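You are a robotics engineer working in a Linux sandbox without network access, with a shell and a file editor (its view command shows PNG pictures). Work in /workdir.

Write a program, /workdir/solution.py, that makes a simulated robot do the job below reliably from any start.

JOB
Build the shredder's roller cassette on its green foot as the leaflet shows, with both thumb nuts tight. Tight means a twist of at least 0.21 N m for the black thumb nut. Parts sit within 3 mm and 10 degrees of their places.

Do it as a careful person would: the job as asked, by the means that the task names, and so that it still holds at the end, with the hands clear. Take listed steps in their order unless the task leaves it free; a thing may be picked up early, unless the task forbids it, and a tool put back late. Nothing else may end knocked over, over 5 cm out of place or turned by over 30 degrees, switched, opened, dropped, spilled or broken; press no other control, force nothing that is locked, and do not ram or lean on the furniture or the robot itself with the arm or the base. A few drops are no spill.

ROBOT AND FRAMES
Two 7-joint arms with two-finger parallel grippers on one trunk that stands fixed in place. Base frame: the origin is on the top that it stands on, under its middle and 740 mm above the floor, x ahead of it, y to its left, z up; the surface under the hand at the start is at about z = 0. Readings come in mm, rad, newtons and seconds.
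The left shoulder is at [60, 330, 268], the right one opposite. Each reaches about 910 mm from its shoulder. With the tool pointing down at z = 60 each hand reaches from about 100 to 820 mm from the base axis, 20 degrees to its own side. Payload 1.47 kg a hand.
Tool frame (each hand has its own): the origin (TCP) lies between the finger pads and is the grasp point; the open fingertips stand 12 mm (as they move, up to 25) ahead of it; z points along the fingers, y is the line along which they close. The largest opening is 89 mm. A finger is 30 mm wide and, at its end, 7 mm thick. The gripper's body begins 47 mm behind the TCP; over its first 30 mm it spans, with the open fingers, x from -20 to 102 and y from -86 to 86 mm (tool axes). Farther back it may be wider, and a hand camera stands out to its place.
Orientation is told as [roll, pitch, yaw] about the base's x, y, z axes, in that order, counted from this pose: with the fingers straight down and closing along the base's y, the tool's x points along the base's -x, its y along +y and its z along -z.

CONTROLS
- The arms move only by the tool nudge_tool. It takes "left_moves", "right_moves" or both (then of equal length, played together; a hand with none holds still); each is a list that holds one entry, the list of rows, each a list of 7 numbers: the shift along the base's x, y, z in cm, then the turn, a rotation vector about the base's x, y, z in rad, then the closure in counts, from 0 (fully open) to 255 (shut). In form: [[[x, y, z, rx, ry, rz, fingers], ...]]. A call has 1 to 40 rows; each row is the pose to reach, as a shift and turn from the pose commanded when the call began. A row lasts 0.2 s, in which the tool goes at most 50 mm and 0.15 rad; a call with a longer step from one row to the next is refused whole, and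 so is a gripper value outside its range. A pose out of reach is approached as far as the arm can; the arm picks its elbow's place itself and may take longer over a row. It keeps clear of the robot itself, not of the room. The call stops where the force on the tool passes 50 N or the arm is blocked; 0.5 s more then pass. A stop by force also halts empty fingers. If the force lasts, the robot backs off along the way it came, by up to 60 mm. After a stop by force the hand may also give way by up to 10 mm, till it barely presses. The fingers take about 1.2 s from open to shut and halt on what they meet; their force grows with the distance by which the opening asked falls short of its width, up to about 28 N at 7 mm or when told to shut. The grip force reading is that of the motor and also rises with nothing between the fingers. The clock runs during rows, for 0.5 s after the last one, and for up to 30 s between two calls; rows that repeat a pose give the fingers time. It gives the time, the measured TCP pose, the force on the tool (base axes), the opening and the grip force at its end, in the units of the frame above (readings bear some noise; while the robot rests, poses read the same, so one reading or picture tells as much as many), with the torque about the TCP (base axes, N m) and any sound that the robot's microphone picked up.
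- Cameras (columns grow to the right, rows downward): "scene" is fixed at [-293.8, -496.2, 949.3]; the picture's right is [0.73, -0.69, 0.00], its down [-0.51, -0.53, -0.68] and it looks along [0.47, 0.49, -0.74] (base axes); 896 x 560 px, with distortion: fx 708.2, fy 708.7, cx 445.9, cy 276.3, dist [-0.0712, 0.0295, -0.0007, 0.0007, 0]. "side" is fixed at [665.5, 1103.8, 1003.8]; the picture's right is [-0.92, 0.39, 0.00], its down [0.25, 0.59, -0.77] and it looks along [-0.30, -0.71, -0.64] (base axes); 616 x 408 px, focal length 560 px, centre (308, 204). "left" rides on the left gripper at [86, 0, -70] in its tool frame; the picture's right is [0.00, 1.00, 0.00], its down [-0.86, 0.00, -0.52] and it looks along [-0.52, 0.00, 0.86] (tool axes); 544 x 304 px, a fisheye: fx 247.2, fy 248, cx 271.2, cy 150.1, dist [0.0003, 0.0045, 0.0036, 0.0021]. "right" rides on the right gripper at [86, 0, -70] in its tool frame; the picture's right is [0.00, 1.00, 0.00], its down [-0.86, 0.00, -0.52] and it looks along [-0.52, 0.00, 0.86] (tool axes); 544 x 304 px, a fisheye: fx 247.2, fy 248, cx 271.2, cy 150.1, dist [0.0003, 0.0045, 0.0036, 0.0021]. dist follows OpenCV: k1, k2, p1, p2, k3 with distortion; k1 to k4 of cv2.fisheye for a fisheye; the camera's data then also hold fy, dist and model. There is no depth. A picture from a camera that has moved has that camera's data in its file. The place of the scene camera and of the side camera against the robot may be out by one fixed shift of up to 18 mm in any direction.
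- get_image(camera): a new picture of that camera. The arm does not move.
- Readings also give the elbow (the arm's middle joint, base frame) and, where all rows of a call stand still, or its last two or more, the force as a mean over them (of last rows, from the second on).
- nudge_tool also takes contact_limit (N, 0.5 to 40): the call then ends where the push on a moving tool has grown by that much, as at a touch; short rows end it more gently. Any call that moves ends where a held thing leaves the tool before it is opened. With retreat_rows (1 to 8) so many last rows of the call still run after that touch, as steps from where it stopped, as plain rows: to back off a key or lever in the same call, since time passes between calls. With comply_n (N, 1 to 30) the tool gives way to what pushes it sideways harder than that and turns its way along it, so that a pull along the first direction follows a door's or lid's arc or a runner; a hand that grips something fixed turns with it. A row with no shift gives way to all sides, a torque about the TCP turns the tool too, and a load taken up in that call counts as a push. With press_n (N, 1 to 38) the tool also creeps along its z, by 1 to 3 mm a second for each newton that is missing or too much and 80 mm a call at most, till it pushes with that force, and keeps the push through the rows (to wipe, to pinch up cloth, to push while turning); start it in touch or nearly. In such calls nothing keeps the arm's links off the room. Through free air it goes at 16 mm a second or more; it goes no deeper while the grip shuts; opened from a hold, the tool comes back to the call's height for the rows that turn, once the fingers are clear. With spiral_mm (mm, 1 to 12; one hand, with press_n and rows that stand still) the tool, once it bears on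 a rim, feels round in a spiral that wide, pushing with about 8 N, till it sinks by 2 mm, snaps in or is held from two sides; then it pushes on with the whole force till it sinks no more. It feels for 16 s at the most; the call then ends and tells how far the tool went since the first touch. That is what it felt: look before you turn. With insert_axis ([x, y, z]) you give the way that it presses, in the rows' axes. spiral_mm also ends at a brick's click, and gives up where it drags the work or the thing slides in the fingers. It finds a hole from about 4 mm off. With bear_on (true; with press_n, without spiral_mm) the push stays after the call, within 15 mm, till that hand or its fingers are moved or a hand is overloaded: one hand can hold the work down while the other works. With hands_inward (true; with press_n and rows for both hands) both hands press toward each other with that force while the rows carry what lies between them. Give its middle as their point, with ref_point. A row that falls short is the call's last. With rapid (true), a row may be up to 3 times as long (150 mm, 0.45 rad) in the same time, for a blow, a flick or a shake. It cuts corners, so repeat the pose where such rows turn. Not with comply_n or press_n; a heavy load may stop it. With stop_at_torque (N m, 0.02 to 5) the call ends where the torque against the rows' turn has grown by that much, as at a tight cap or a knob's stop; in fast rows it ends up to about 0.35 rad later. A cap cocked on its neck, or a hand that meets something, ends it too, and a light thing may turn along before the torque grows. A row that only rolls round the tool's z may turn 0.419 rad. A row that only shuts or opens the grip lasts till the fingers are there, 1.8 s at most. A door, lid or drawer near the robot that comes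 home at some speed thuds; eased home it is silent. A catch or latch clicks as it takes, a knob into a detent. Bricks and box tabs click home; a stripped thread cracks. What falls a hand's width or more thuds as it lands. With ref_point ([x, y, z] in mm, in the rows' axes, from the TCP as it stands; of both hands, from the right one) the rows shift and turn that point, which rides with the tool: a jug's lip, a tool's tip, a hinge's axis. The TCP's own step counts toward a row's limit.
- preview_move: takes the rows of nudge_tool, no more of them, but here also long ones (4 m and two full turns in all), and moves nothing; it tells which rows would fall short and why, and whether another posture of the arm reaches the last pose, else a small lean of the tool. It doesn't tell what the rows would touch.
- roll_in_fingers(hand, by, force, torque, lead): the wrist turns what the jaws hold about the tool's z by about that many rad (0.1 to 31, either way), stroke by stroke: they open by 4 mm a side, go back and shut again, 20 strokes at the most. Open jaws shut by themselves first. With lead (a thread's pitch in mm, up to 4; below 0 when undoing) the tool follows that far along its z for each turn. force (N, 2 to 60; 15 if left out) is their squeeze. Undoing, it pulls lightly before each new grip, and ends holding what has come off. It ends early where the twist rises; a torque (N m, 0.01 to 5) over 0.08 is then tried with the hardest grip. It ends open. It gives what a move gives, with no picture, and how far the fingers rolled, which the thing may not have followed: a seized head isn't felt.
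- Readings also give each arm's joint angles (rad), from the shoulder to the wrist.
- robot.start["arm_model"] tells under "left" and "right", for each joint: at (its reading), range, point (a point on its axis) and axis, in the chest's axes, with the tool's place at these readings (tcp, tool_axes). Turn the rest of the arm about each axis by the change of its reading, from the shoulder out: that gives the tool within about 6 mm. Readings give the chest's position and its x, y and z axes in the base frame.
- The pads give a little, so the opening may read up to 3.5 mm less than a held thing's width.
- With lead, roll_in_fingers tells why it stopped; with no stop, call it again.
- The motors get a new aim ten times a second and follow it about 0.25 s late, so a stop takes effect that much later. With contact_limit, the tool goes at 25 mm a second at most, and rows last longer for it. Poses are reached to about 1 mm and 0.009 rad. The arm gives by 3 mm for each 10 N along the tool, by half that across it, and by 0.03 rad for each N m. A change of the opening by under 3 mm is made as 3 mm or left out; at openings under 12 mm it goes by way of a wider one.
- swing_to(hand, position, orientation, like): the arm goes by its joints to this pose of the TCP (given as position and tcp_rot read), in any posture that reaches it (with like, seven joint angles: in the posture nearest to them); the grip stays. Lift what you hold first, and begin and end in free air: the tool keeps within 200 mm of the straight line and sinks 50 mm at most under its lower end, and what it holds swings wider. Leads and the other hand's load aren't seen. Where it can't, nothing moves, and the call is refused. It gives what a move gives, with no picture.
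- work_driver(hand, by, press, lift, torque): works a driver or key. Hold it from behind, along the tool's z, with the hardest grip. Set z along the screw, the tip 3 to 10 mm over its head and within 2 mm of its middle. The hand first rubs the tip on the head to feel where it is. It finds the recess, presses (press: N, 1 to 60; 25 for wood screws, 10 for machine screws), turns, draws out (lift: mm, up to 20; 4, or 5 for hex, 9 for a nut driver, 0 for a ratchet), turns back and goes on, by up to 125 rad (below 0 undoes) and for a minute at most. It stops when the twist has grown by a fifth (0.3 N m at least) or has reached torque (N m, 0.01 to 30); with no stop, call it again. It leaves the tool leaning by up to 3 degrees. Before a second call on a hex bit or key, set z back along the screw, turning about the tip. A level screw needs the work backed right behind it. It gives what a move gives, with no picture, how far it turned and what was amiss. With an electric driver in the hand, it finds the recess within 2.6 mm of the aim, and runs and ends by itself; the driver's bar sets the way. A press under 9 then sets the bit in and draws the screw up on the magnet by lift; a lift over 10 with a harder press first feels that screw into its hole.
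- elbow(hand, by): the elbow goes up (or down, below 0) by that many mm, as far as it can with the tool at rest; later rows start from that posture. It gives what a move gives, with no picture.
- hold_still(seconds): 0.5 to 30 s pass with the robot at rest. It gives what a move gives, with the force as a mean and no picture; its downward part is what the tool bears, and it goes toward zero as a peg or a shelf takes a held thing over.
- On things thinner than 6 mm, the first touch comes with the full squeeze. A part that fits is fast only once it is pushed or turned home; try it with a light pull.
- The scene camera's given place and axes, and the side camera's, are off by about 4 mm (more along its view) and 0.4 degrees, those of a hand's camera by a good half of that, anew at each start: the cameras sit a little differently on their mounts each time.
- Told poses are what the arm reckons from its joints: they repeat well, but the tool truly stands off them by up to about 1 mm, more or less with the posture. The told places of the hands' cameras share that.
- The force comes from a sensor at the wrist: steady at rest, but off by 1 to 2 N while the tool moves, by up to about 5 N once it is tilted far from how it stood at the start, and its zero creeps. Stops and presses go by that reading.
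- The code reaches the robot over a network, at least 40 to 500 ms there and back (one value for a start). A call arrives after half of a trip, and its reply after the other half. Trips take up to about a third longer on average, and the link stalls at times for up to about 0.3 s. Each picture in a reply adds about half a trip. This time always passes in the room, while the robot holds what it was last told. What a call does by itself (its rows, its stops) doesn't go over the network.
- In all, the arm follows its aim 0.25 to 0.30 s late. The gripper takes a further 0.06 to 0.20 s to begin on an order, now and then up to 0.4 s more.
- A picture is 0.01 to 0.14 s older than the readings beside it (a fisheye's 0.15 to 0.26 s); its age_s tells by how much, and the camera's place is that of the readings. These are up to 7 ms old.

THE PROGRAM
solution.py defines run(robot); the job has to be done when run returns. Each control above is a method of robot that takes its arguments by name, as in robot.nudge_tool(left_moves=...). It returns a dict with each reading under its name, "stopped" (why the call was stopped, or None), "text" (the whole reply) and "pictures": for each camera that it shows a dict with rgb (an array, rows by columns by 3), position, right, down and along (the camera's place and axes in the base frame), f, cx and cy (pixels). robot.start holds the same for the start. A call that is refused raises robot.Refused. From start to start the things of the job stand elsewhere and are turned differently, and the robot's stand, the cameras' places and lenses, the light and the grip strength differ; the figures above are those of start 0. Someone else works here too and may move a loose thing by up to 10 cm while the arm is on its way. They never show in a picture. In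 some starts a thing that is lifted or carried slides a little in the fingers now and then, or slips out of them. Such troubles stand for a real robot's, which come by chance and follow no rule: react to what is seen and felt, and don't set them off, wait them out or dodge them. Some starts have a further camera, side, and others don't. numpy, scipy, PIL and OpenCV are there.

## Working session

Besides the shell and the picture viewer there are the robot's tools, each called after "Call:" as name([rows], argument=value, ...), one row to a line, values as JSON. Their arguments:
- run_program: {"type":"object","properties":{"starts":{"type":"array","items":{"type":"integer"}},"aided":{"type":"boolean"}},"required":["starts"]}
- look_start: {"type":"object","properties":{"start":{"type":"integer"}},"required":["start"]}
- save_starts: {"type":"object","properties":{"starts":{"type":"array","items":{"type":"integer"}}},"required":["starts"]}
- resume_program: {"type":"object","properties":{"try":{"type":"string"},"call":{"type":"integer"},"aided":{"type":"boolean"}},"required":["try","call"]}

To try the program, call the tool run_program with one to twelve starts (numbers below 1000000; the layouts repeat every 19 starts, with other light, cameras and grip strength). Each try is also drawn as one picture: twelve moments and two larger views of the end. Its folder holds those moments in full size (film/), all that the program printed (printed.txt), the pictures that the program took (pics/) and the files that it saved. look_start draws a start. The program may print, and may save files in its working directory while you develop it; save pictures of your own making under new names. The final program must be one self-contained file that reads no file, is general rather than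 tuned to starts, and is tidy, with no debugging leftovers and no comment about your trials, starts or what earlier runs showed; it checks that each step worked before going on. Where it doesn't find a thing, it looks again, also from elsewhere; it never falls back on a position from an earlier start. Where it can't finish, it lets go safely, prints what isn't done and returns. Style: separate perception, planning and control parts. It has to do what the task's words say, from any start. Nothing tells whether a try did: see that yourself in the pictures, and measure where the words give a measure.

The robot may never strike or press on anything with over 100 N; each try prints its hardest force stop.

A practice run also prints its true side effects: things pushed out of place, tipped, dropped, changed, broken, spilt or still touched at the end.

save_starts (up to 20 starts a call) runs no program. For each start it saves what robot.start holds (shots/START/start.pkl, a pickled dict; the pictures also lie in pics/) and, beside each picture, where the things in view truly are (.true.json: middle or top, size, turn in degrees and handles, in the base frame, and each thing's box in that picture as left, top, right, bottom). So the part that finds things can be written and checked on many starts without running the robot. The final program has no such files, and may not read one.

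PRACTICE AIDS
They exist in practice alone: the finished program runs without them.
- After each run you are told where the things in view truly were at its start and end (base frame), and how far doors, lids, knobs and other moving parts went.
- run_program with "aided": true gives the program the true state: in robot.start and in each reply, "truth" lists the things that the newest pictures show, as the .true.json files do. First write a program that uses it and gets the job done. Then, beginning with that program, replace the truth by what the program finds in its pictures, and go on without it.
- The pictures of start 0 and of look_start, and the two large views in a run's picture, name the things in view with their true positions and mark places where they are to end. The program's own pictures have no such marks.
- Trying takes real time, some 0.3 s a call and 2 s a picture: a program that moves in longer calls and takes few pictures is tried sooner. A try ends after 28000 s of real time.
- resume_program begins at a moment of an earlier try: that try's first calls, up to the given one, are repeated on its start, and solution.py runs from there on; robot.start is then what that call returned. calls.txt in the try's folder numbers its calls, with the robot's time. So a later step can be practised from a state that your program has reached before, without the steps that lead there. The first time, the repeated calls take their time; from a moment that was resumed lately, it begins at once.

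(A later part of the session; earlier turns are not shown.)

```bash
cd /workdir; cat src/4_plan.py
```

```text
# ================================================================== PLANNING

@cache
def hand_points(opening):
    """Points on those faces of the gripper that can meet something below or beside it."""
    points = []
    for corners, half in finger_outline(opening):
        for y, z, _ in border(np.array(corners), 0, lambda side: np.arange(0, 1, 9 / np.linalg.norm(side)))[:, :3]:
            points += [(x, side * y, z) for x in (-half, 0, half) for side in (1, -1)]
    for back, front, half, behind in HAND_BLOCKS:
        face = ground_grid((0, -1), (1.01, 1.01), 0.25)[:, ::2].reshape(-1, 3)
        points += [(back + x * (front - back), y * half, -z) for x, y, _ in face for z in (behind, behind + 50)]
    return np.array(points)


class Load:
    """A part in a hand, and where it sits against that hand."""

    def __init__(self, kind, pose, place):
        self.kind, self.tilt = kind, pose.tilt
        self.ahead, self.aside = heading(pose.yaw + np.array([0, np.pi / 2])) @ (place[:2] - pose[:2])
        self.rise, self.turn = place[2] - pose.z, place[3] - pose.yaw
        self.shape = to_tool(np.vstack(blocks_of(kind, place)), pose)

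    def carry_at(self, tilt):
        """From now on the part is to be carried with the hand at another tilt."""
        points = from_tool(self.shape, Pose(0, 0, 0, 0, tilt))
        self.tilt, self.ahead, self.rise = tilt, points[:, 0].mean(), points[:, 2].min()

    def place(self, poses):
        """The part's place with the hand at one pose, or at many."""
        x, y, z, yaw, _ = np.transpose(poses)
        shift = self.ahead * heading(yaw) + self.aside * heading(yaw + np.pi / 2)
        return np.transpose([x + shift[..., 0], y + shift[..., 1], z + self.rise, yaw + self.turn, 0 * z, 0 * z])


class Room:
    """The free space as it is known now. Whatever has not been seen through counts as solid."""

    AHEAD = heading(deg(np.arange(-60, 61, 4)))
    AMPLE = 60

    def __init__(self, bench, without=None):
        self.origin = bench.grid[0, 0, :2]
        free = [cv2.morphologyEx(level, cv2.MORPH_CLOSE, disc(3)) for level in bench.clear]
        self.free = (np.dstack([cv2.distanceTransform(level, cv2.DIST_L2, 5) for level in free]) - 2) * bench.CELL
        self.tops = np.array([*bench.LEVELS[1:], TALL])
        _, labels, stats, _ = cv2.connectedComponentsWithStats(bench.clear[0])
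        top = bench.grid[labels == 1 + stats[1:, cv2.CC_STAT_AREA].argmax()][::5, :2]
        self.walls = (top @ self.AHEAD.T).max(0)
        self.bodies = STAND + bench.foot_bodies() + [
            body_of(part.kind, part.place) for part in [*bench.loose, *bench.built.values()] if part is not without]

    def gaps(self, points):
        """How far each point is from anything that stands on or behind the bench."""
        ground, z = points[..., :2], points[..., 2]
        cells = np.clip(np.rint((ground - self.origin) / Bench.CELL), 0, np.subtract(self.free.shape[:2], 1))
        unknown = np.maximum(self.free[cells[..., 0].astype(int), cells[..., 1].astype(int)], z[..., None] - self.tops)
        gaps = np.minimum(unknown.min(-1), (self.walls - ground @ self.AHEAD.T).min(-1)).clip(max=self.AMPLE)
        low, high = ground.reshape(-1, 2).min(0), ground.reshape(-1, 2).max(0)
        for body in self.bodies:
            if apart(body, np.clip(body[:2], low, high)) < sum(body[3:6]) + self.AMPLE:
                gaps = np.minimum(gaps, np.maximum(box_distance(ground, body) - body.rounding, z - body.top))
        return gaps

    def clearance(self, poses, shape):
        """The least gap that a shape in the tool frame leaves at these poses."""
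        return self.gaps(np.array([from_tool(shape, pose) for pose in poses])).min()

    def bareness(self, kind, places):
        """How wide the bare bench is around what lies under a part at each of these places."""
        flat = places * (1, 1, 0, 1, 0, 0)
        return self.gaps(np.concatenate([outline_of(kind, flat)[:, ::3], flat[:, None, :3]], 1)).min(1)

    def fall_risk(self, load, way):
        """How badly it could end if the load slipped out: worse over other things, and from high up."""
        places = load.place(way)
        height = places[:, 2]
        return np.sum(np.exp(-self.bareness(load.kind, places).clip(0) / (6 + height / 8)) + height / 1000 + 0.03)


def keeps_apart(way, other):
    """Whether a hand on this way stays well away from the other arm, or at least comes no nearer."""
    gaps = [np.linalg.norm(from_tool(HAND_BALLS, pose)[:, None] - other.balls, axis=2).min() for pose in way]
    return min(gaps) > min(ARMS_APART, gaps[0] - 3)


# ------------------------------------------------------------------ ways

def polar(base, point):
    x, y = np.subtract(point[:2], base)
    return np.arctan2(y, x), np.hypot(x, y)


def eased(length):
    """Shares of a way of this many full steps, with a soft start and a soft end."""
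    count = int(np.ceil(length)) + 2
    speeds = np.minimum(np.minimum(np.arange(1, count + 1), np.arange(count, 0, -1)), 3)
    return (np.cumsum(speeds) / speeds.sum())[:, None]


def line(start, goal, turn_step=TURN_STEP):
    change = np.subtract(goal, start)
    length = max(np.linalg.norm(change[:3]) / STEP, np.linalg.norm(change[3:]) / turn_step)
    return start + change * eased(length) if length > 0.02 else np.array([goal])


def arc(base, start, goal, bulge=0):
    """The way from one pose to another around the arm's own base, swinging that far outward."""
    first, last = (np.array([*polar(base, pose), *pose[2:]]) for pose in (start, goal))
    change = last - first
    length = np.linalg.norm([change[0] * (max(first[1], last[1]) + max(bulge, 0)),
                             abs(change[1]) + 3 * abs(bulge), change[2]])
    shares = eased(max(length / STEP, np.linalg.norm(change[3:]) / TURN_STEP))
    steps = first + change * shares
    return np.c_[base + (steps[:, 1:2] + bulge * np.sin(np.pi * shares)) * heading(steps[:, 0]), steps[:, 2:]]


def backed(pose, distance):
    return Pose(*from_tool(np.array([0, 0, -distance]), pose), *pose[3:])


def raised(pose, z):
    """The pose with the TCP at least that high. Close to the robot, a tilted hand also draws back."""
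    rise = max(0, z - pose.z)
    close = min(apart(base, pose) for base in BASES.values()) < 260
    return backed(pose, close * min(rise, 65 / max(abs(np.sin(pose.tilt)), 0.01)))._replace(z=pose.z + rise)


def lifted(arm):
    """The pose in which the load is off what it lay on, and above the loose parts."""
    return raised(arm.pose, max(OVER_PARTS - arm.load.rise, arm.pose.z + 15))


def route(room, arm, goal):
    """The way to a pose: back along the fingers, across as low as is free, and down again."""
    start = arm.pose
    ends = [raised(pose, CARRY_Z) for pose in (start, goal)]
    for height in (CARRY_Z, 240, TALL + 45):
        first, last = (pose._replace(z=max(pose.z, height)) for pose in ends)
        across = arc(arm.base, first, last)
        if room.clearance(across, arm.shape) > 12:
            break
    legs = [(start, ends[0]), (ends[0], first), None, (last, ends[1]), (ends[1], goal)]
    return np.vstack([line(*leg) if leg else across for leg in legs if not leg or apart(*leg, 3) > 2])


def bare_spots(room, arm, yaw_at):
    """Poses with the load just above bare bench, at the yaw given for each bearing; and how bare it is there."""
    spots = [arm.wound(Pose(*arm.base + radius * heading(bearing), OVER_PARTS - arm.load.rise, yaw_at(bearing),
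                            arm.load.tilt))
             for bearing, radius in product(deg(np.arange(-100, 101, 5)), range(260, 640, 25))]
    return [(spot, bare) for spot, bare in zip(spots, room.bareness(arm.load.kind, arm.load.place(spots)))
            if bare > 10 and arm.strain(spot) < np.inf]


def hauls(room, arm, endings, down_to=None):
    """Ways for the load through one of the endings; first those that keep it low and over bare bench.

    An ending is a cost, a spot and the way on from that spot. The hand may have to go on down from there.
    """
    start = lifted(arm)
    endings = (ending for ending in sorted(endings, key=lambda ending: ending[0] + apart(ending[1], start) / 150)
               if down_to is None or room.clearance([ending[1]._replace(z=down_to)], arm.shape) > 8)
    endings = list(islice(endings, 30))
    options = []
    for (cost, spot, onward), bulge in product(endings, (0, -45, 45, -90, 90)):
        across = arc(arm.base, start, spot, bulge)
        if max(arm.strain(Pose(*pose)) for pose in across[::3]) < arm.strain(start) + 3:
            options.append((cost + room.fall_risk(arm.load, across), across, onward))
    margin = min(6, room.clearance([start], arm.shape) - 1)
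    low = (np.vstack([line(arm.pose, start), across, onward])
           for _, across, onward in sorted(options, key=lambda option: option[0])[:60]
           if room.clearance([*across, *onward[:-3]], arm.shape) > margin)
    goals = (Pose(*onward[-1]) for _, _, onward in endings)
    high = (route(room, arm, goal) for goal in goals if room.clearance([goal], arm.shape) > 6)
    return chain(islice(low, 8), islice(high, 8))


def ways_to_pins(room, arm, goal):
    """Ways for a load to a pose over the pins: low up to the foot, then up and across."""
    endings = []
    for spot, _ in bare_spots(room, arm, lambda bearing: goal.yaw) + [(lifted(arm), 0)]:
        if apart(spot, goal) < 240:
            above = spot._replace(z=goal.z)
            onward = np.vstack([line(spot, above), line(above, goal)])
            endings.append((room.fall_risk(arm.load, onward), spot, onward))
    return hauls(room, arm, endings)


def ways_to_bench(room, arm):
    """Ways for a load to a spot in the open, where an upright hand can take it again."""
    endings, start = [], lifted(arm)
    for turn in (0, -1.5, 1.5):
        twist = start.yaw - polar(arm.base, start)[0] + turn
        for spot, bare in bare_spots(room, arm, partial(np.add, twist)):
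            above = spot._replace(z=max(spot.z, start.z))
            cost = (room.AMPLE - bare) / 12 + arm.strain(spot._replace(tilt=0)) + arm.strain(spot) + abs(turn)
            endings.append((cost + max(0, 330 - apart(arm.base, spot)) / 40, above, line(above, spot)))
    return hauls(room, arm, endings, -arm.load.rise)


# ------------------------------------------------------------------ grasps and seats

# A grasp: the hand's pose, the opening with which it comes down, and the tilt at which it has to
# put the part on the bench again; None if it holds the part squarely and can seat it.
Grasp = namedtuple("Grasp", "arm pose opening down_at cost")


def tips_above(tilt):
    """How high the middle of the fingertips stands when their lower corner is just clear."""
    return 1.5 + 15 * abs(np.sin(tilt))


def grasp_pose(kind, place, yaw, tilt=0, offset=0):
    """The pose with the part that far along the tool's x and the fingers' lower corner just clear."""
    tips = Pose(*place[:2] + offset * heading(yaw), place[2] + kind.waist + tips_above(tilt), yaw, tilt)
    return backed(tips, fingertip(kind.width))


def flat_choices(arm, part):
    """Costs, poses and tilts for putting down, for gripping a part that lies flat."""
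    kind, tilts = part.kind, (-0.22, 0.22, -0.44, 0.44, -0.58, 0.66)
    if kind.length:
        turns, ways = deg([90, 270]), list(product((0, *tilts), range(-80, 81, 10)))
    else:
        turns = deg(np.arange(0, 360, 20 if kind is GEAR else 15))
        ways = [(0, 0), (0, -8), (0, 8)] + [(tilt, -8 * np.sign(tilt)) for tilt in tilts]
    for turn, (tilt, offset) in product(turns, ways):
        pose = arm.wound(grasp_pose(kind, part.place, part.place[3] + turn, tilt, offset))
        if not tilt and (abs(offset) < 65 if kind.length else not offset):
            yield abs(offset) / 20 + abs(pose.yaw - arm.seat_yaw) / 3, pose, None
        else:
            yield abs(offset) / 20 + 4 * abs(tilt) + 6, pose, tilt


def righting_choices(arm, part):
    """The same for a part that leans, is tipped over or lies on something: tilting the hand rights it."""
    kind, turn = part.kind, turn_of(part.place)
    along = turn[:2, 1 if kind.length else 2]
    floor = blocks_of(kind, part.place)[..., 2].min()
    yaws = [yaw for yaw in polar((0, 0), along)[0] + deg(np.arange(0, 360, 15))
            if abs(along @ heading(yaw + np.pi / 2)) < 0.16]
    slides = range(-75, 76, 25) if kind.length else [0]
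    for yaw, tilt, slide, shift, depth in product(yaws, np.arange(-0.6, 0.9, 0.2), slides, range(-8, 9, 4), (6, 2)):
        middle = part.place[:3] + turn @ (0, slide, (kind.waist + kind.height) / 2)
        z = max(middle[2] - depth, floor + tips_above(tilt))
        tips = Pose(*middle[:2] + shift * heading(yaw), z, yaw, tilt)
        aside, _, ahead = to_tool(middle, tips)
        if abs(aside) < 11 and ahead < 1.5:
            pitch = wrap(np.arctan2(turn[:2, 2] @ heading(yaw), turn[2, 2]), np.pi * (1 + bool(kind.waist)))
            down_at = np.clip(tilt - pitch, *TILT_RANGE)
            off_centre = abs(aside) + 2 * ahead + abs(slide)
            cost = 12 * abs(pitch + down_at - tilt) + abs(tilt) + abs(down_at) + off_centre / 10
            yield cost, arm.wound(backed(tips, fingertip(kind.width))), down_at


def best_grasp(room, arm, part, like=None):
    """The best way for this arm to take a part without touching anything else, or None. It keeps close to like."""
    def change(pose):
        return 3 * abs(pose.yaw - like.yaw) + 10 * abs(pose.tilt - like.tilt) if like else 0

    choices = [(cost + arm.strain(pose) + change(pose), pose, down_at)
               for cost, pose, down_at in (flat_choices if part.flat else righting_choices)(arm, part)]
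    found = []
    for cost, pose, down_at in sorted(choices, key=lambda choice: choice[0]):
        if cost + 1 > min([grasp.cost for grasp in found], default=80):
            break
        for spare in (16, 9, 5):
            opening = round(part.kind.width + spare)
            clearance = room.clearance([pose, backed(pose, 70)][:1 + bool(pose.tilt)], hand_points(opening))
            if clearance > 1.5:
                found.append(Grasp(arm, pose, opening, down_at, cost + 12 / clearance + 16 / spare))
                break
    return min(found, key=lambda grasp: grasp.cost, default=None)


def pose_over(arm, seat, z):
    """The upright pose that holds the load in line with its seat, its underside at this height."""
    load, place, yaw = arm.load, seat_place(arm.foot, seat), arm.seat_yaw
    if load.kind.hexagon or load.kind.length:
        yaw += wrap(place[3] - load.turn - yaw, np.pi if load.kind.length else np.pi / 3)
    return Pose(*np.array([*place[:2], z]) - load.place(Pose(0, 0, 0, yaw, 0))[:3], yaw, 0)


def leaning_poses(arm, tips, outward, lean, opening):
    """The two poses with the fingertips at a point and the hand leaning in a direction."""
    return [arm.wound(backed(Pose(*tips, *way), fingertip(opening)))
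            for way in ((outward, lean), (outward + np.pi, -lean))]


def pressing_poses(arm, seat, place):
    """Poses that push the high end of a jammed bar level: astride its post, and leaning away from the pins."""
    outward = arm.foot[3] + np.copysign(np.pi / 2, heading(arm.foot[3]) @ place[4:])
    top = max(place[2] - 8, seat.z - 2) + seat.kind.height
    tips = [*arm.foot[:2] + (POST_Y - 10) * heading(outward), top + 8.5]
    return leaning_poses(arm, tips, outward, 0.6, ASTRIDE)


def grazing_poses(arm, part, side):
    """Poses from which the shut fingertips, going toward the foot's middle, graze a part's rim on this side."""
    outward, along = arm.foot[3] + np.pi * (side < 0), (part.place[:2] - arm.foot[:2]) / SHAFT_Y
    tips = part.place[:2] + (part.kind.width / 2 + 7) * heading(outward) + 30 * along
    return leaning_poses(arm, [*tips, part.place[2] + part.kind.height - 8], outward, 0.25, 0)
```

```bash
cd /workdir; cat src/5_control.py
```

```text
# ================================================================== CONTROL

class Mishap(Exception):
    """A step did not work out; the job looks anew and tries again."""


class Link:
    """The robot, together with its newest readings."""

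    def __init__(self, robot):
        self.robot = robot
        self.reading = robot.start

    def call(self, control, **arguments):
        """Moves the robot and tells why it stopped early, if it did."""
        try:
            self.reading = getattr(self.robot, control)(**arguments)
        except self.robot.Refused as refusal:
            raise Mishap(f"the robot refused a move ({refusal})") from refusal
        return self.reading["stopped"]


class Arm:
    """One arm with its gripper and its hand camera."""

    def __init__(self, link, side):
        self.link, self.side = link, side
        self.sign = 1 if side == "left" else -1
        self.base = np.array(BASES[side])
        self.opening = FULL_OPENING
        self.mount = np.zeros(6)
        self.wood = None
        self.foot = None
        self.load = None
        self.parked = False
        self.failed_grasps = []

    def read(self, name):
        return np.array(self.link.reading[f"{self.side}_{name}"], float)

    @property
    def pose(self):
        """The measured pose, with the yaw counted on through full turns as the wrist has them."""
        position, (_, tilt, yaw) = self.read("position"), self.read("tcp_rot")
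        wrist = self.middle_yaw(position) + self.sign * self.read("joint angles")[[4, 6]].sum()
        return Pose(*position, wrist + wrap(yaw - wrist), tilt)

    @property
    def shape(self):
        """Points on the hand and its load, in the tool frame."""
        points = hand_points(round(max(self.opening, self.read("opening").item())))
        return np.vstack([points, self.load.shape]) if self.load else points

    @property
    def balls(self):
        """The middles of balls that cover the whole arm."""
        hand, elbow = from_tool(HAND_BALLS, self.pose), self.read("elbow")
        return np.vstack([hand, np.linspace([*self.base, SHOULDER_Z], elbow, 6), np.linspace(elbow, hand[-1], 7)])

    @property
    def seat_yaw(self):
        """The yaw at which the fingers close across the row of pins."""
        return self.wound(Pose(*self.foot[:3], self.foot[3] + self.sign * np.pi / 2, 0)).yaw

    @property
    def underside(self):
        return self.pose.z + self.load.rise

    def middle_yaw(self, point):
        """The yaw over this point with the wrist in the middle of its range."""
        return polar(self.base, point)[0] + self.sign * np.pi

    def wound(self, pose):
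        """The same pose with its yaw counted within the wrist's range."""
        middle = self.middle_yaw(pose)
        return pose._replace(yaw=middle + wrap(pose.yaw - middle))

    def lookout(self, bearing, radius, z, tilt):
        """A pose around the arm's base with the camera on the outer side."""
        return Pose(*self.base + radius * heading(bearing), z, bearing + self.sign * np.pi, tilt)

    def strain(self, pose):
        """How awkward a pose is for this arm; infinite where it is out of reach. A straight wrist may flip."""
        wrist = backed(pose, WRIST_LENGTH)
        twist, radius = abs(pose.yaw - self.middle_yaw(pose)), apart(self.base, wrist)
        if twist > deg(155) or not 215 < radius < 690:
            return np.inf
        crowding = max(0, 330 - apart(self.base * (1, -1), pose)) / 10
        stretch = max(0, 240 - radius) / 20 + max(0, radius - 560) / 30
        forearm_slant = radius / 1200 + wrist.z / 340 - 0.63
        straightening = 12 * max(0, 0.2 + pose.tilt * np.cos(twist) - forearm_slant)
        failures = sum(2 + np.cos(pose.yaw - old.yaw) for old in self.failed_grasps
                       if apart(pose, old) < 20 and abs(pose.tilt - old.tilt) < 0.1)
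        return (twist / 2) ** 4 / 2 + crowding + stretch + straightening + 2 * failures

    @contextmanager
    def attempt(self, pose):
        """Keeps a pose in mind as a failure unless the work at it runs through."""
        self.failed_grasps.append(pose)
        yield
        self.failed_grasps.pop()

    def picture(self, data):
        picture = Picture(data).remounted(self.mount)
        picture.hide_hand(self.pose, self.read("opening"))
        if self.wood is None:
            self.wood = picture.wood_tone()
        picture.sort_colours(self.wood)
        return picture

    def look(self):
        return self.picture(self.link.robot.get_image(camera=self.side)["pictures"][self.side])

    def rows(self, poses, origin=None):
        """The rows that lead through these poses, from the measured pose or from a given one."""
        poses = np.array(poses)
        position, turn = self.read("position"), Rotation.from_euler("xyz", self.read("tcp_rot"))
        if origin is not None:
            position, turn = origin[:3], Rotation.from_euler("yz", origin[[4, 3]])
        turns = (Rotation.from_euler("yz", poses[:, [4, 3]]) * turn.inv()).as_rotvec()
        for before, after in zip(turns, turns[1:]):
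            if before @ after < 0 and np.linalg.norm(before) > 2:
                after *= 1 - 2 * np.pi / np.linalg.norm(after)
        return self.with_fingers(np.c_[(poses[:, :3] - position) / 10, turns])

    def with_fingers(self, moves):
        closure = np.clip((FULL_OPENING - self.opening) / 0.349, 0, 255)
        return {f"{self.side}_moves": [[[*map(float, move), float(closure)] for move in moves]]}

    def can_follow(self, poses):
        sparse = np.array(poses)[::-(len(poses) // 20 + 1)][::-1]
        return "would fall short" not in self.link.robot.preview_move(**self.rows(sparse))["text"]

    def follow(self, poses, **guards):
        """Goes through the poses and tells why it stopped early, if it did."""
        self.parked = False
        for first in range(0, len(poses), 40):
            rows = self.rows(poses[first:first + 40], poses[first - 1] if first else None)
            stopped = self.link.call("nudge_tool", **rows, **guards)
            if stopped:
                return stopped
        return None

    def travel(self, poses):
        """Goes through free air, and makes sure of having arrived."""
        stopped = self.follow(np.vstack([poses, poses[-1:]]))
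        if not stopped and 6 < apart(self.pose, poses[-1], 3) < 30:
            stopped = self.follow(line(self.pose, poses[-1]))
        if stopped or apart(self.pose, poses[-1], 3) > 6 or abs(wrap(self.pose.yaw - poses[-1][3])) > 0.1:
            raise Mishap(f"the {self.side} hand did not get where it was sent ({stopped})")

    def unflip(self):
        """Swings a wrist that has flipped over back into its usual posture, high above the foot."""
        if abs(self.read("joint angles")[4]) > 2 and self.foot is not None:
            self.follow(line(self.pose, raised(self.pose, TALL)))
            bearing = polar(self.base, self.foot)[0]
            goal = self.lookout(bearing, 330, 400, 0.1)
            note("  UNFLIP", np.array(self.pose), self.read("joint angles"))  #D
            if self.pose.z > POST_TOP + 100:
                self.link.call("swing_to", hand=self.side, position=[*map(float, goal[:3])],
                               orientation=[0, goal.tilt, float(wrap(goal.yaw))],
                               like=[-self.sign * float(bearing), *USUAL_JOINTS])

    def settle(self, goal):
        """Closes in on a pose near by until the readings agree with it."""
        for _ in range(4):
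            if apart(self.pose, goal) < 0.6 and abs(self.pose.z - goal.z) < 1 and abs(self.pose.yaw - goal.yaw) < 0.012:
                return
            self.travel(line(self.pose, goal) if apart(self.pose, goal, 3) > 8 or abs(self.pose.yaw - goal.yaw) > 0.1
                        else np.array([goal]))

    def feel_to(self, goal, limit=TOUCH, slow_at=()):
        """Goes straight to a pose, slowest near the given heights; tells whether something stopped it."""
        start, length, gone = self.pose, apart(self.pose, goal, 3), [0]
        while gone[-1] < length:
            z = start.z + (goal.z - start.z) * gone[-1] / length
            gone.append(min(length, gone[-1] + (1.5 if any(-5 < z - level < 6 for level in slow_at) else 4)))
        poses = start + np.outer(gone[1:] + [length], np.subtract(goal, start) / max(length, 1e-6))
        stopped = self.follow(poses, contact_limit=limit)
        if stopped and self.load and not self.holds(self.load.kind):
            raise Mishap(f"the {self.load.kind.name} left the fingers")
        return stopped is not None

    def fingers(self, opening):
        self.opening = opening
        self.link.call("nudge_tool", **self.with_fingers([np.zeros(6)]))

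    def holds(self, kind):
        return abs(self.read("opening") - kind.width + 1) < 4

    def let_go(self, spare):
        self.load = None
        self.fingers(min(FULL_OPENING, self.read("opening") + spare))

    def feel_for_hole(self):
        """Lets the load, which bears on its pin, feel round in a spiral until it sinks."""
        self.link.call("nudge_tool", **self.with_fingers([np.zeros(6)] * 2), press_n=5, spiral_mm=4)
        note("  spiral", self.underside, self.read("contact_force"))  #D

    def twist(self, angle, step, **guards):
        """Turns the hand clockwise about the upright; tells whether the torque stopped it."""
        angles = np.linspace(0, angle, int(np.ceil(abs(angle) / step)) + 1)[1:]
        rows = self.with_fingers([(0, 0, 0, 0, 0, -turn) for turn in angles])
        stopped = self.link.call("nudge_tool", **rows, **guards)
        if stopped and "torque" not in stopped:
            raise Mishap(stopped)
        return stopped is not None
```

```bash
cd /workdir; cat src/3_find.py
```

```text
# ------------------------------------------------------------------ finding things

@dataclass(eq=False)
class Part:
    """A part that was seen: from how far at the nearest, how often, and whether it is certain how it lies."""
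    kind: Kind
    place: np.ndarray
    distance: float = 0.0
    sightings: int = 1
    certain: bool = False

    @property
    def flat(self):
        """Whether it lies on the bench the right way up."""
        return not self.place[[2, 4, 5]].any()


def outline_of(kind, place, margin=0.0, z=0.0):
    """Points around a thing at this place, that far outside it and that high above its underside."""
    radius = kind.width / 2 + margin
    return put(rectangle((radius, kind.length / 2 + margin), z) if kind.length else rim(radius, z), place)[0]


def face_of(kind, place):
    """Points on the top face of a thing at this place."""
    return outline_of(kind, place, -min(8, (kind.width - kind.bore) / 4), kind.height)


def top_view(picture, height, cell):
    """The picture's colours on a level plane, as far as the camera looks down steeply enough."""
    grid = ground_grid(picture.position[:2] - 480, picture.position[:2] + 480, cell, height)
    steep = np.linalg.norm(grid[..., :2] - picture.position[:2], axis=-1) < 1.45 * picture.position[2]
    return picture.at(picture.colours, grid) * steep, grid[..., :2]


def patches_of(colours, colour, cell):
    """Where a top view has this colour, with bores and other small gaps filled."""
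    patches = cv2.morphologyEx(np.minimum(colours & colour, 1), cv2.MORPH_CLOSE, disc(1))
    _, gaps, stats, _ = cv2.connectedComponentsWithStats(1 - patches, connectivity=4)
    return patches | (stats[:, cv2.CC_STAT_AREA] * cell ** 2 < 600)[gaps]


def round_patches(picture, kinds):
    """The kinds and rough places of round patches that have a part's colour and size."""
    colours, grid = top_view(picture, 9, 2)
    for kind in kinds:
        depth = cv2.distanceTransform(patches_of(colours, kind.colour, 2), cv2.DIST_L2, 5) * 4 / kind.width
        cores = (depth > 0.7) & (depth < 1.45) & (depth > cv2.dilate(depth, disc(kind.width / 4)) - 0.1)
        _, _, stats, middles = cv2.connectedComponentsWithStats(cores.astype(np.uint8))
        for (_, _, *size, _), middle in zip(stats[1:], middles[1:]):
            if max(size) < 0.35 * kind.width:
                yield kind, np.array([*grid[0, 0] + 2 * middle[::-1], 0, 0, 0, 0])


def bar_patches(picture, kinds):
    """The kinds and rough places of bars that fill a patch of their colour and stand out from it."""
    colours, grid = top_view(picture, 9, 4)
    around = ground_grid((-112, -112), (113, 113), 4)[..., :2]
    for kind in kinds:
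        patches = patches_of(colours, kind.colour, 4)
        _, _, stats, _ = cv2.connectedComponentsWithStats(patches)
        for left, top, columns, rows, area in stats[1:]:
            if not 0.6 < 16 * area / (kind.width * kind.length) < 4:
                continue
            crop, trials = np.s_[top:top + rows, left:left + columns], []
            for yaw in deg(np.arange(0, 180, 4)):
                beyond = box_distance(around, (0, 0, yaw, kind.width / 2, kind.length / 2))
                inside, band = beyond == 0, (beyond > 2) & (beyond < 14)
                merit = cv2.filter2D(patches[crop].astype(np.float32), -1, inside / inside.sum() - band / band.sum(),
                                     borderType=cv2.BORDER_CONSTANT)
                trials.append((merit.max(), *grid[crop].reshape(-1, 2)[merit.argmax()], 0, yaw, 0, 0))
            if max(trials)[0] > 0.5:
                yield kind, np.array(max(trials)[1:])


def fit_flat(picture, kind, guess):
    steps = np.arange(-6, 6.1, 1.5)
    turns = deg(np.arange(-30, 30, 4)) if kind.hexagon else deg([-3, 0, 3]) if kind.length else [0]
    return fit_part([picture], kind, guess, lattice((X, steps), (Y, steps), (YAW, turns)),
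                    np.array([5 * X, 5 * Y, 0.1 * YAW]))


def fit_on_bench(picture, kind, guess):
    """The place of a part that lies flat near a guess, or None, and how well it shows."""
    place, agreement = fit_flat(picture, kind, guess)
    if (agreement < 0.55 or picture.share(kind.colour, face_of(kind, place)) < 0.6
            or picture.share(WOOD, outline_of(kind, place, 12, kind.height / 2)) < 0.45):
        return None, 0.0
    return place, agreement


def find_parts(picture):
    """The parts that lie flat on the bench in this picture."""
    parts = []
    for kind, guess in [*round_patches(picture, DISCS), *bar_patches(picture, BARS)]:
        place, agreement = fit_on_bench(picture, kind, guess)
        if place is not None and np.mean(picture.at(picture.usable, outline_of(kind, place, 3))) > 0.88:
            parts.append((agreement, Part(kind, place, np.linalg.norm(place[:3] - picture.position))))
    return [part for agreement, part in parts
            if not any(more > agreement and apart(other.place, part.place) < 15 for more, other in parts)]


def find_foot(picture):
    """The rough place of the bare foot, with its label toward the robot, or None."""
    for _, guess in bar_patches(picture, [FOOT]):
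        steps = np.arange(-12, 12.1, 2)
        trials = guess + lattice((X, steps), (Y, steps), (YAW, deg(np.arange(-6, 6.1, 2))))
        edges = visible(foot_edges, picture, guess)
        if len(edges) < 50:
            continue
        contrast = picture.contrast(*put(edges, trials)).mean(1)
        place = trials[contrast.argmax()]
        if contrast.max() > 0.4 and picture.share(WOOD, outline_of(FOOT, place, 20, 9)) > 0.5:
            place[3] = wrap(place[3] + np.pi * (heading(place[3]) @ place[:2] < 0))
            return place
    return None


def fit_in_hand(picture, kind, guess, yaw):
    """The place of a held part, or None. The part may have slid or tipped between the pads.

    One picture tells little about the distance, so the plainest account of it is preferred.
    """
    forward, sideways = heading(yaw) @ [X, Y], heading(yaw + np.pi / 2) @ [X, Y]
    pitch = heading(yaw + np.pi / 2) @ [LEAN_X, LEAN_Y]
    across, along = (forward + Z) / 2, (forward - Z) / 2
    slack = [(sideways, (-1.2, 0, 1.2)), (YAW, deg([-4, 0, 4]) if kind.hexagon else [0])]
    accounts = [(0, [(across, (-1.2, 0, 1.2))]),
                (0.08, [(Z, np.arange(-11, 9))]),
                (0.08, [(forward, np.arange(-14, 15))]),
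                (0.16, [(Z, np.arange(-10, 9)), (forward, np.arange(-10, 11, 2))]),
                (0.16, [(Z, np.arange(-8, 9)), (pitch, deg(np.arange(-15, 16, 3)))])]
    fits = []
    for doubt, moves in accounts:
        place, agreement = fit_part([picture], kind, guess, lattice(*slack, *moves),
                                    np.array([2 * across, 0.25 * along, sideways, 0.05 * YAW, 0.01 * pitch]))
        fits.append((agreement - doubt, place))
    merit, place = max(fits, key=lambda fit: fit[0])
    note("  in hand", np.array([fit[0] for fit in fits]), (place - guess) @ np.array([forward, sideways, Z, YAW * 57.3, pitch * 57.3]).T)  #D
    return place if merit > 0.35 else None


def pins_of(foot, z):
    """Points around each shaft and each post from this height up."""
    return [put(np.vstack([rim(6.5, z, y), rim(5, POST_TOP, y)]), foot)[0]
            for y in (SHAFT_Y, -SHAFT_Y, POST_Y, -POST_Y)]


def fit_on_pins(pictures, foot, seat):
    """The place of a part that sits in a seat or hangs above it, and how well it shows. A bar may hang askew.

    It takes more than one picture to tell how the part stands in its play.
    """
    kind, home = seat.kind, seat_place(foot, seat)
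    pictures = [picture.without(pins_of(foot, seat.z + kind.height)) for picture in pictures]
    askew, play = heading(foot[3]) @ [LEAN_X, LEAN_Y], 1.2 if len(pictures) > 1 else 0.3
    slack = [(askew, deg(range(-4, 5, 2)))] if kind.length else [(X, (0, -play, play)), (Y, (0, -play, play))]
    place, agreement = fit_part(pictures, kind, home, lattice((Z, np.arange(-5, POST_TOP + 2 - seat.z, 0.5)), *slack),
                                np.array([play * X, play * Y, 3 * Z, 0.03 * YAW, 0.01 * askew]))
    share = np.mean([picture.share(kind.colour, face_of(kind, place)) for picture in pictures])
    note("  on pins", len(pictures), agreement, share, place[:3] - home[:3], np.degrees(place @ askew))  #D
    return place, agreement * (share > 0.6)


@cache
def stand_points():
    """Points all over the sides of the robot's stand."""
    ground = ground_grid((-240, -410), (140, 411), 4)
    return np.vstack([ground[abs(box_distance(ground[..., :2], body) - body.rounding) < 3] + (0, 0, z)
                      for body in STAND for z in np.arange(0, min(body.top, SHOULDER_Z), 4)])


def stray_spots(views, kind, grid, least):
    """The middles of the lumps, in a grid of points 4 mm apart, that get so many votes as a stray part."""
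    votes = np.array([picture.at(evidence, grid) for picture, evidence in views])
    lumps, count = ndimage.label((votes.sum(0) >= least) & (votes.min(0) > -1))
    spots = []
    for lump in (lumps == index for index in range(1, count + 1)):
        if 16 * len(np.unique(grid[lump][:, :2], axis=0)) > 6 * kind.width:
            weights = 4 ** votes.sum(0)[lump]
            spots.append((weights.sum(), np.average(grid[lump], 0, weights)))
    return [middle for _, middle in sorted(spots, key=lambda spot: -spot[0])]


def likeness(views, kind, place):
    """How well the outline of a part at this place covers the evidence; it should not float or sink."""
    blocks, areas = blocks_of(kind, place), []
    for picture, evidence in views:
        drawn = np.zeros(evidence.shape, np.uint8)
        for corners in picture.project(blocks):
            cv2.fillConvexPoly(drawn, cv2.convexHull((16 * corners).astype(np.int32)), 1, shift=4)
        areas.append(evidence[drawn > 0].sum() * (apart(place, picture.position, 3) / picture.focal[0]) ** 2)
    lowest, full = blocks[..., 2].min(), kind.width * (kind.length or 0.8 * kind.width)
    return np.mean(areas) / full + 0.05 * min(lowest, 0) - 0.004 * min(lowest, 12)


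def fit_stray(views, kind, spot):
    """The place of a part that may lie any way up near a spot, or None."""
    def place_at(numbers):
        place = numbers * (1, 1, 1, 0.04, 0.04, 0.04)
        return place - np.r_[turn_of(place)[:, 2] * (kind.waist + kind.height) / 2, 0, 0, 0]

    def climb(numbers, steps):
        best = likeness(views, kind, place_at(numbers))
        for step, way in product(steps, [X, Y, Z, LEAN_X, LEAN_Y, YAW][:5 + bool(kind.length)]):
            for change in (step * way, -step * way):
                while (merit := likeness(views, kind, place_at(numbers + change))) > best:
                    best, numbers = merit, numbers + change
        return best, numbers

    if kind.length:
        turns = [(yaw, 0, 0) for yaw in deg(np.arange(0, 180, 15))]
    else:
        turns = [(0, 0, 0), (0, np.pi, 0)] + [(0, *lean * heading(bearing))
                                             for lean in (0.5, np.pi / 2) for bearing in deg(np.arange(0, 360, 45))]
    rough = sorted((climb(np.r_[spot, np.divide(turn, 0.04)], (4, 2)) for turn in turns), key=lambda fit: -fit[0])
    fine = sorted((climb(numbers, (4, 2, 2, 1, 1, 0.5)) for _, numbers in rough[:5]), key=lambda fit: -fit[0])
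    note("  stray", kind.name, spot, " ".join(f"{m:.2f}/{place_at(n)[2]:.0f}/{np.degrees(np.arccos(turn_of(place_at(n))[2, 2].clip(-1, 1))):.0f}" for m, n in fine))  #D
    return place_at(fine[0][1]) if fine[0][0] > 0.35 else None


def level_if_seen_so(pictures, kind, place):
    """The place level on the bench near this one, either way up, if the edges in all views agree; else this one."""
    upright = np.r_[blocks_of(kind, place)[0].mean(0)[:2], 0, place[3], 0, 0]
    accounts = [(0.7, place)]
    for guess in [upright, upright + kind.height * Z + np.pi * LEAN_X][:1 + bool(kind.waist)]:
        places, agreements = zip(*(fit_flat(picture, kind, guess) for picture in pictures))
        spread = np.mean([apart(seen, np.median(places, axis=0)) for seen in places])
        accounts.append((np.mean(agreements) - 0.08 * spread, places[np.argmax(agreements)]))
    note("  level?", np.array([account[0] for account in accounts]))  #D
    return max(accounts, key=lambda account: account[0])[1]


class Bench:
    """What the pictures have told of the bench: its bare stretches, the foot and the parts."""

    CELL = 4
    LEVELS = (0, 50, 90, 140)

    def __init__(self):
        self.grid = ground_grid((-300, -1100), (1100, 1100), self.CELL)
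        self.clear = np.zeros((len(self.LEVELS), *self.grid.shape[:2]), np.uint8)
        self.foot = None
        self.loose = []
        self.built = {}

    def note_wood(self, picture, doubt=0):
        """Marks the cells, at each level, through which the picture sees the bench top."""
        wood = cv2.morphologyEx((picture.colours == WOOD).astype(np.uint8), cv2.MORPH_OPEN, disc(3))
        for index, level in enumerate(self.LEVELS):
            if level < picture.position[2] - 60:
                self.clear[index:] |= cv2.erode(picture.at(wood, self.grid + (0, 0, level)), disc(doubt / self.CELL))

    def note_parts(self, picture):
        """Forgets the parts in whose place the picture shows wood, and enters those that it shows."""
        self.loose = [part for part in self.loose if apart(part.place, picture.position) > 1.2 * picture.position[2]
                      or picture.share(WOOD, face_of(part.kind, part.place) - (0, 0, 4)) < 0.8]
        for part in find_parts(picture):
            if self.is_taken(part.place):
                continue
            twins = [old for old in self.loose if apart(old.place, part.place) < 0.7 * part.kind.width
                     or old.kind is part.kind and not old.sightings and apart(old.place, part.place) < old.kind.length]
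            if any(old.certain and not old.flat for old in twins):
                continue
            same = [old for old in twins if old.kind is part.kind and apart(old.place, part.place) < 14]
            nearest = min([part] + same, key=lambda seen: seen.distance - 30 * (seen is part))
            nearest.sightings = 1 + sum(old.sightings for old in same)
            nearest.certain = any(old.certain for old in same)
            if same or not any(old.distance < part.distance - 100 for old in twins):
                self.loose = [old for old in self.loose if old not in twins] + [nearest]
                if nearest.sightings > 1:
                    self.note_low(nearest.kind, nearest.place, 14)

    def note_low(self, kind, place, margin):
        """What hides the wood here is a known thing and not a tall one."""
        body = body_of(kind, place)
        self.clear |= box_distance(self.grid[..., :2], body) < body.rounding + margin

    def note_foot(self, place):
        self.foot = place
        self.loose = [part for part in self.loose if not self.is_taken(part.place)]
        self.note_low(FOOT, place, 36)

    def is_taken(self, places):
        """Whether the robot or the foot stands there, so that no loose part can lie flat."""
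        return np.any([box_distance(places[..., :2], body) < body.rounding + 8
                       for body in STAND + self.foot_bodies()[:2]], axis=0)

    def foot_bodies(self):
        if self.foot is None:
            return []
        x, y, _, yaw = self.foot[:4]
        return [body_of(FOOT, self.foot), Body(x, y, yaw, 15, 122, 0, 8)] + [
            Body(*self.foot[:2] + side * along * heading(yaw + np.pi / 2), 0, 0, 0, 8, top)
            for along, _, top in PINS for side in (1, -1)]

    def evidence(self, picture, kind):
        """The picture, and per pixel: 1 for a part of this kind that isn't known yet, down to -1 for bare wood.

        Only the open bench counts: the leaflet and the robot's stand have the parts' colours too.
        """
        known = [part for part in self.loose if part.certain or part.kind is not kind and part.sightings > 1]
        alike = [block for part in [*known, *self.built.values(), Part(FOOT, self.foot)]
                 if part.kind.colour | kind.colour in (kind.colour, BLACK | BRIGHT)
                 for block in blocks_of(part.kind, part.place)]
        alike += pins_of(self.foot, max([FOOT_TOP] + [seat.z for seat in self.built]))
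        open_bench = picture.covered_by(self.grid[self.clear[0] > 0]) > picture.covered_by(stand_points())
        colours = picture.colours * picture.without(alike).usable * open_bench
        rules = [colours & kind.colour > 0, colours == WOOD, np.isin(colours, (BRIGHT, BLUE, GREEN, BRONZE))]
        return picture, np.select(rules, [1, -1, -0.4]).astype(np.float32)

    def suspects(self, pictures, kind):
        """Spots where these pictures show a kind's colour on what was bare bench."""
        grid = self.grid + (0, 0, 10)
        too_far = np.all([np.linalg.norm(grid[..., :2] - base, axis=-1) > REACH for base in BASES.values()], axis=0)
        grid[(self.clear[0] == 0) | self.is_taken(grid) | too_far, 2] = 2000
        return stray_spots([self.evidence(picture, kind) for picture in pictures], kind, grid, 0.5) if pictures else []

    def note_stray(self, pictures, kind, spot):
        """Enters the part that close views of a spot show there, however it lies; tells whether they do."""
        views = [self.evidence(picture, kind) for picture in pictures]
        grid = np.stack([ground_grid(spot[:2] - 110, spot[:2] + 110, 4, z) for z in range(2, 135, 4)])
        for middle in stray_spots(views, kind, grid, 1.5)[:2]:
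            place = fit_stray(views, kind, middle)
            if place is not None and (blocks_of(kind, place)[..., 2].min() < 25 or apart(place, self.foot) < 150):
                part = Part(kind, level_if_seen_so(pictures, kind, place), 250, 2, certain=True)
                self.loose = [old for old in self.loose if old.certain or apart(old.place, middle) > 25] + [part]
                self.note_low(kind, part.place, 14)
                return True
        return False

    def doubt(self, kind, spot):
        """It is no longer certain how a part at this spot lies, or that it is there: any new sighting counts more."""
        for part in self.parts(kind):
            if apart(part.place, spot) < 20:
                part.certain, part.sightings, part.distance = False, 0, np.inf

    def parts(self, kind, certain=True):
        return [part for part in self.loose if part.kind is kind and part.certain == certain]
```

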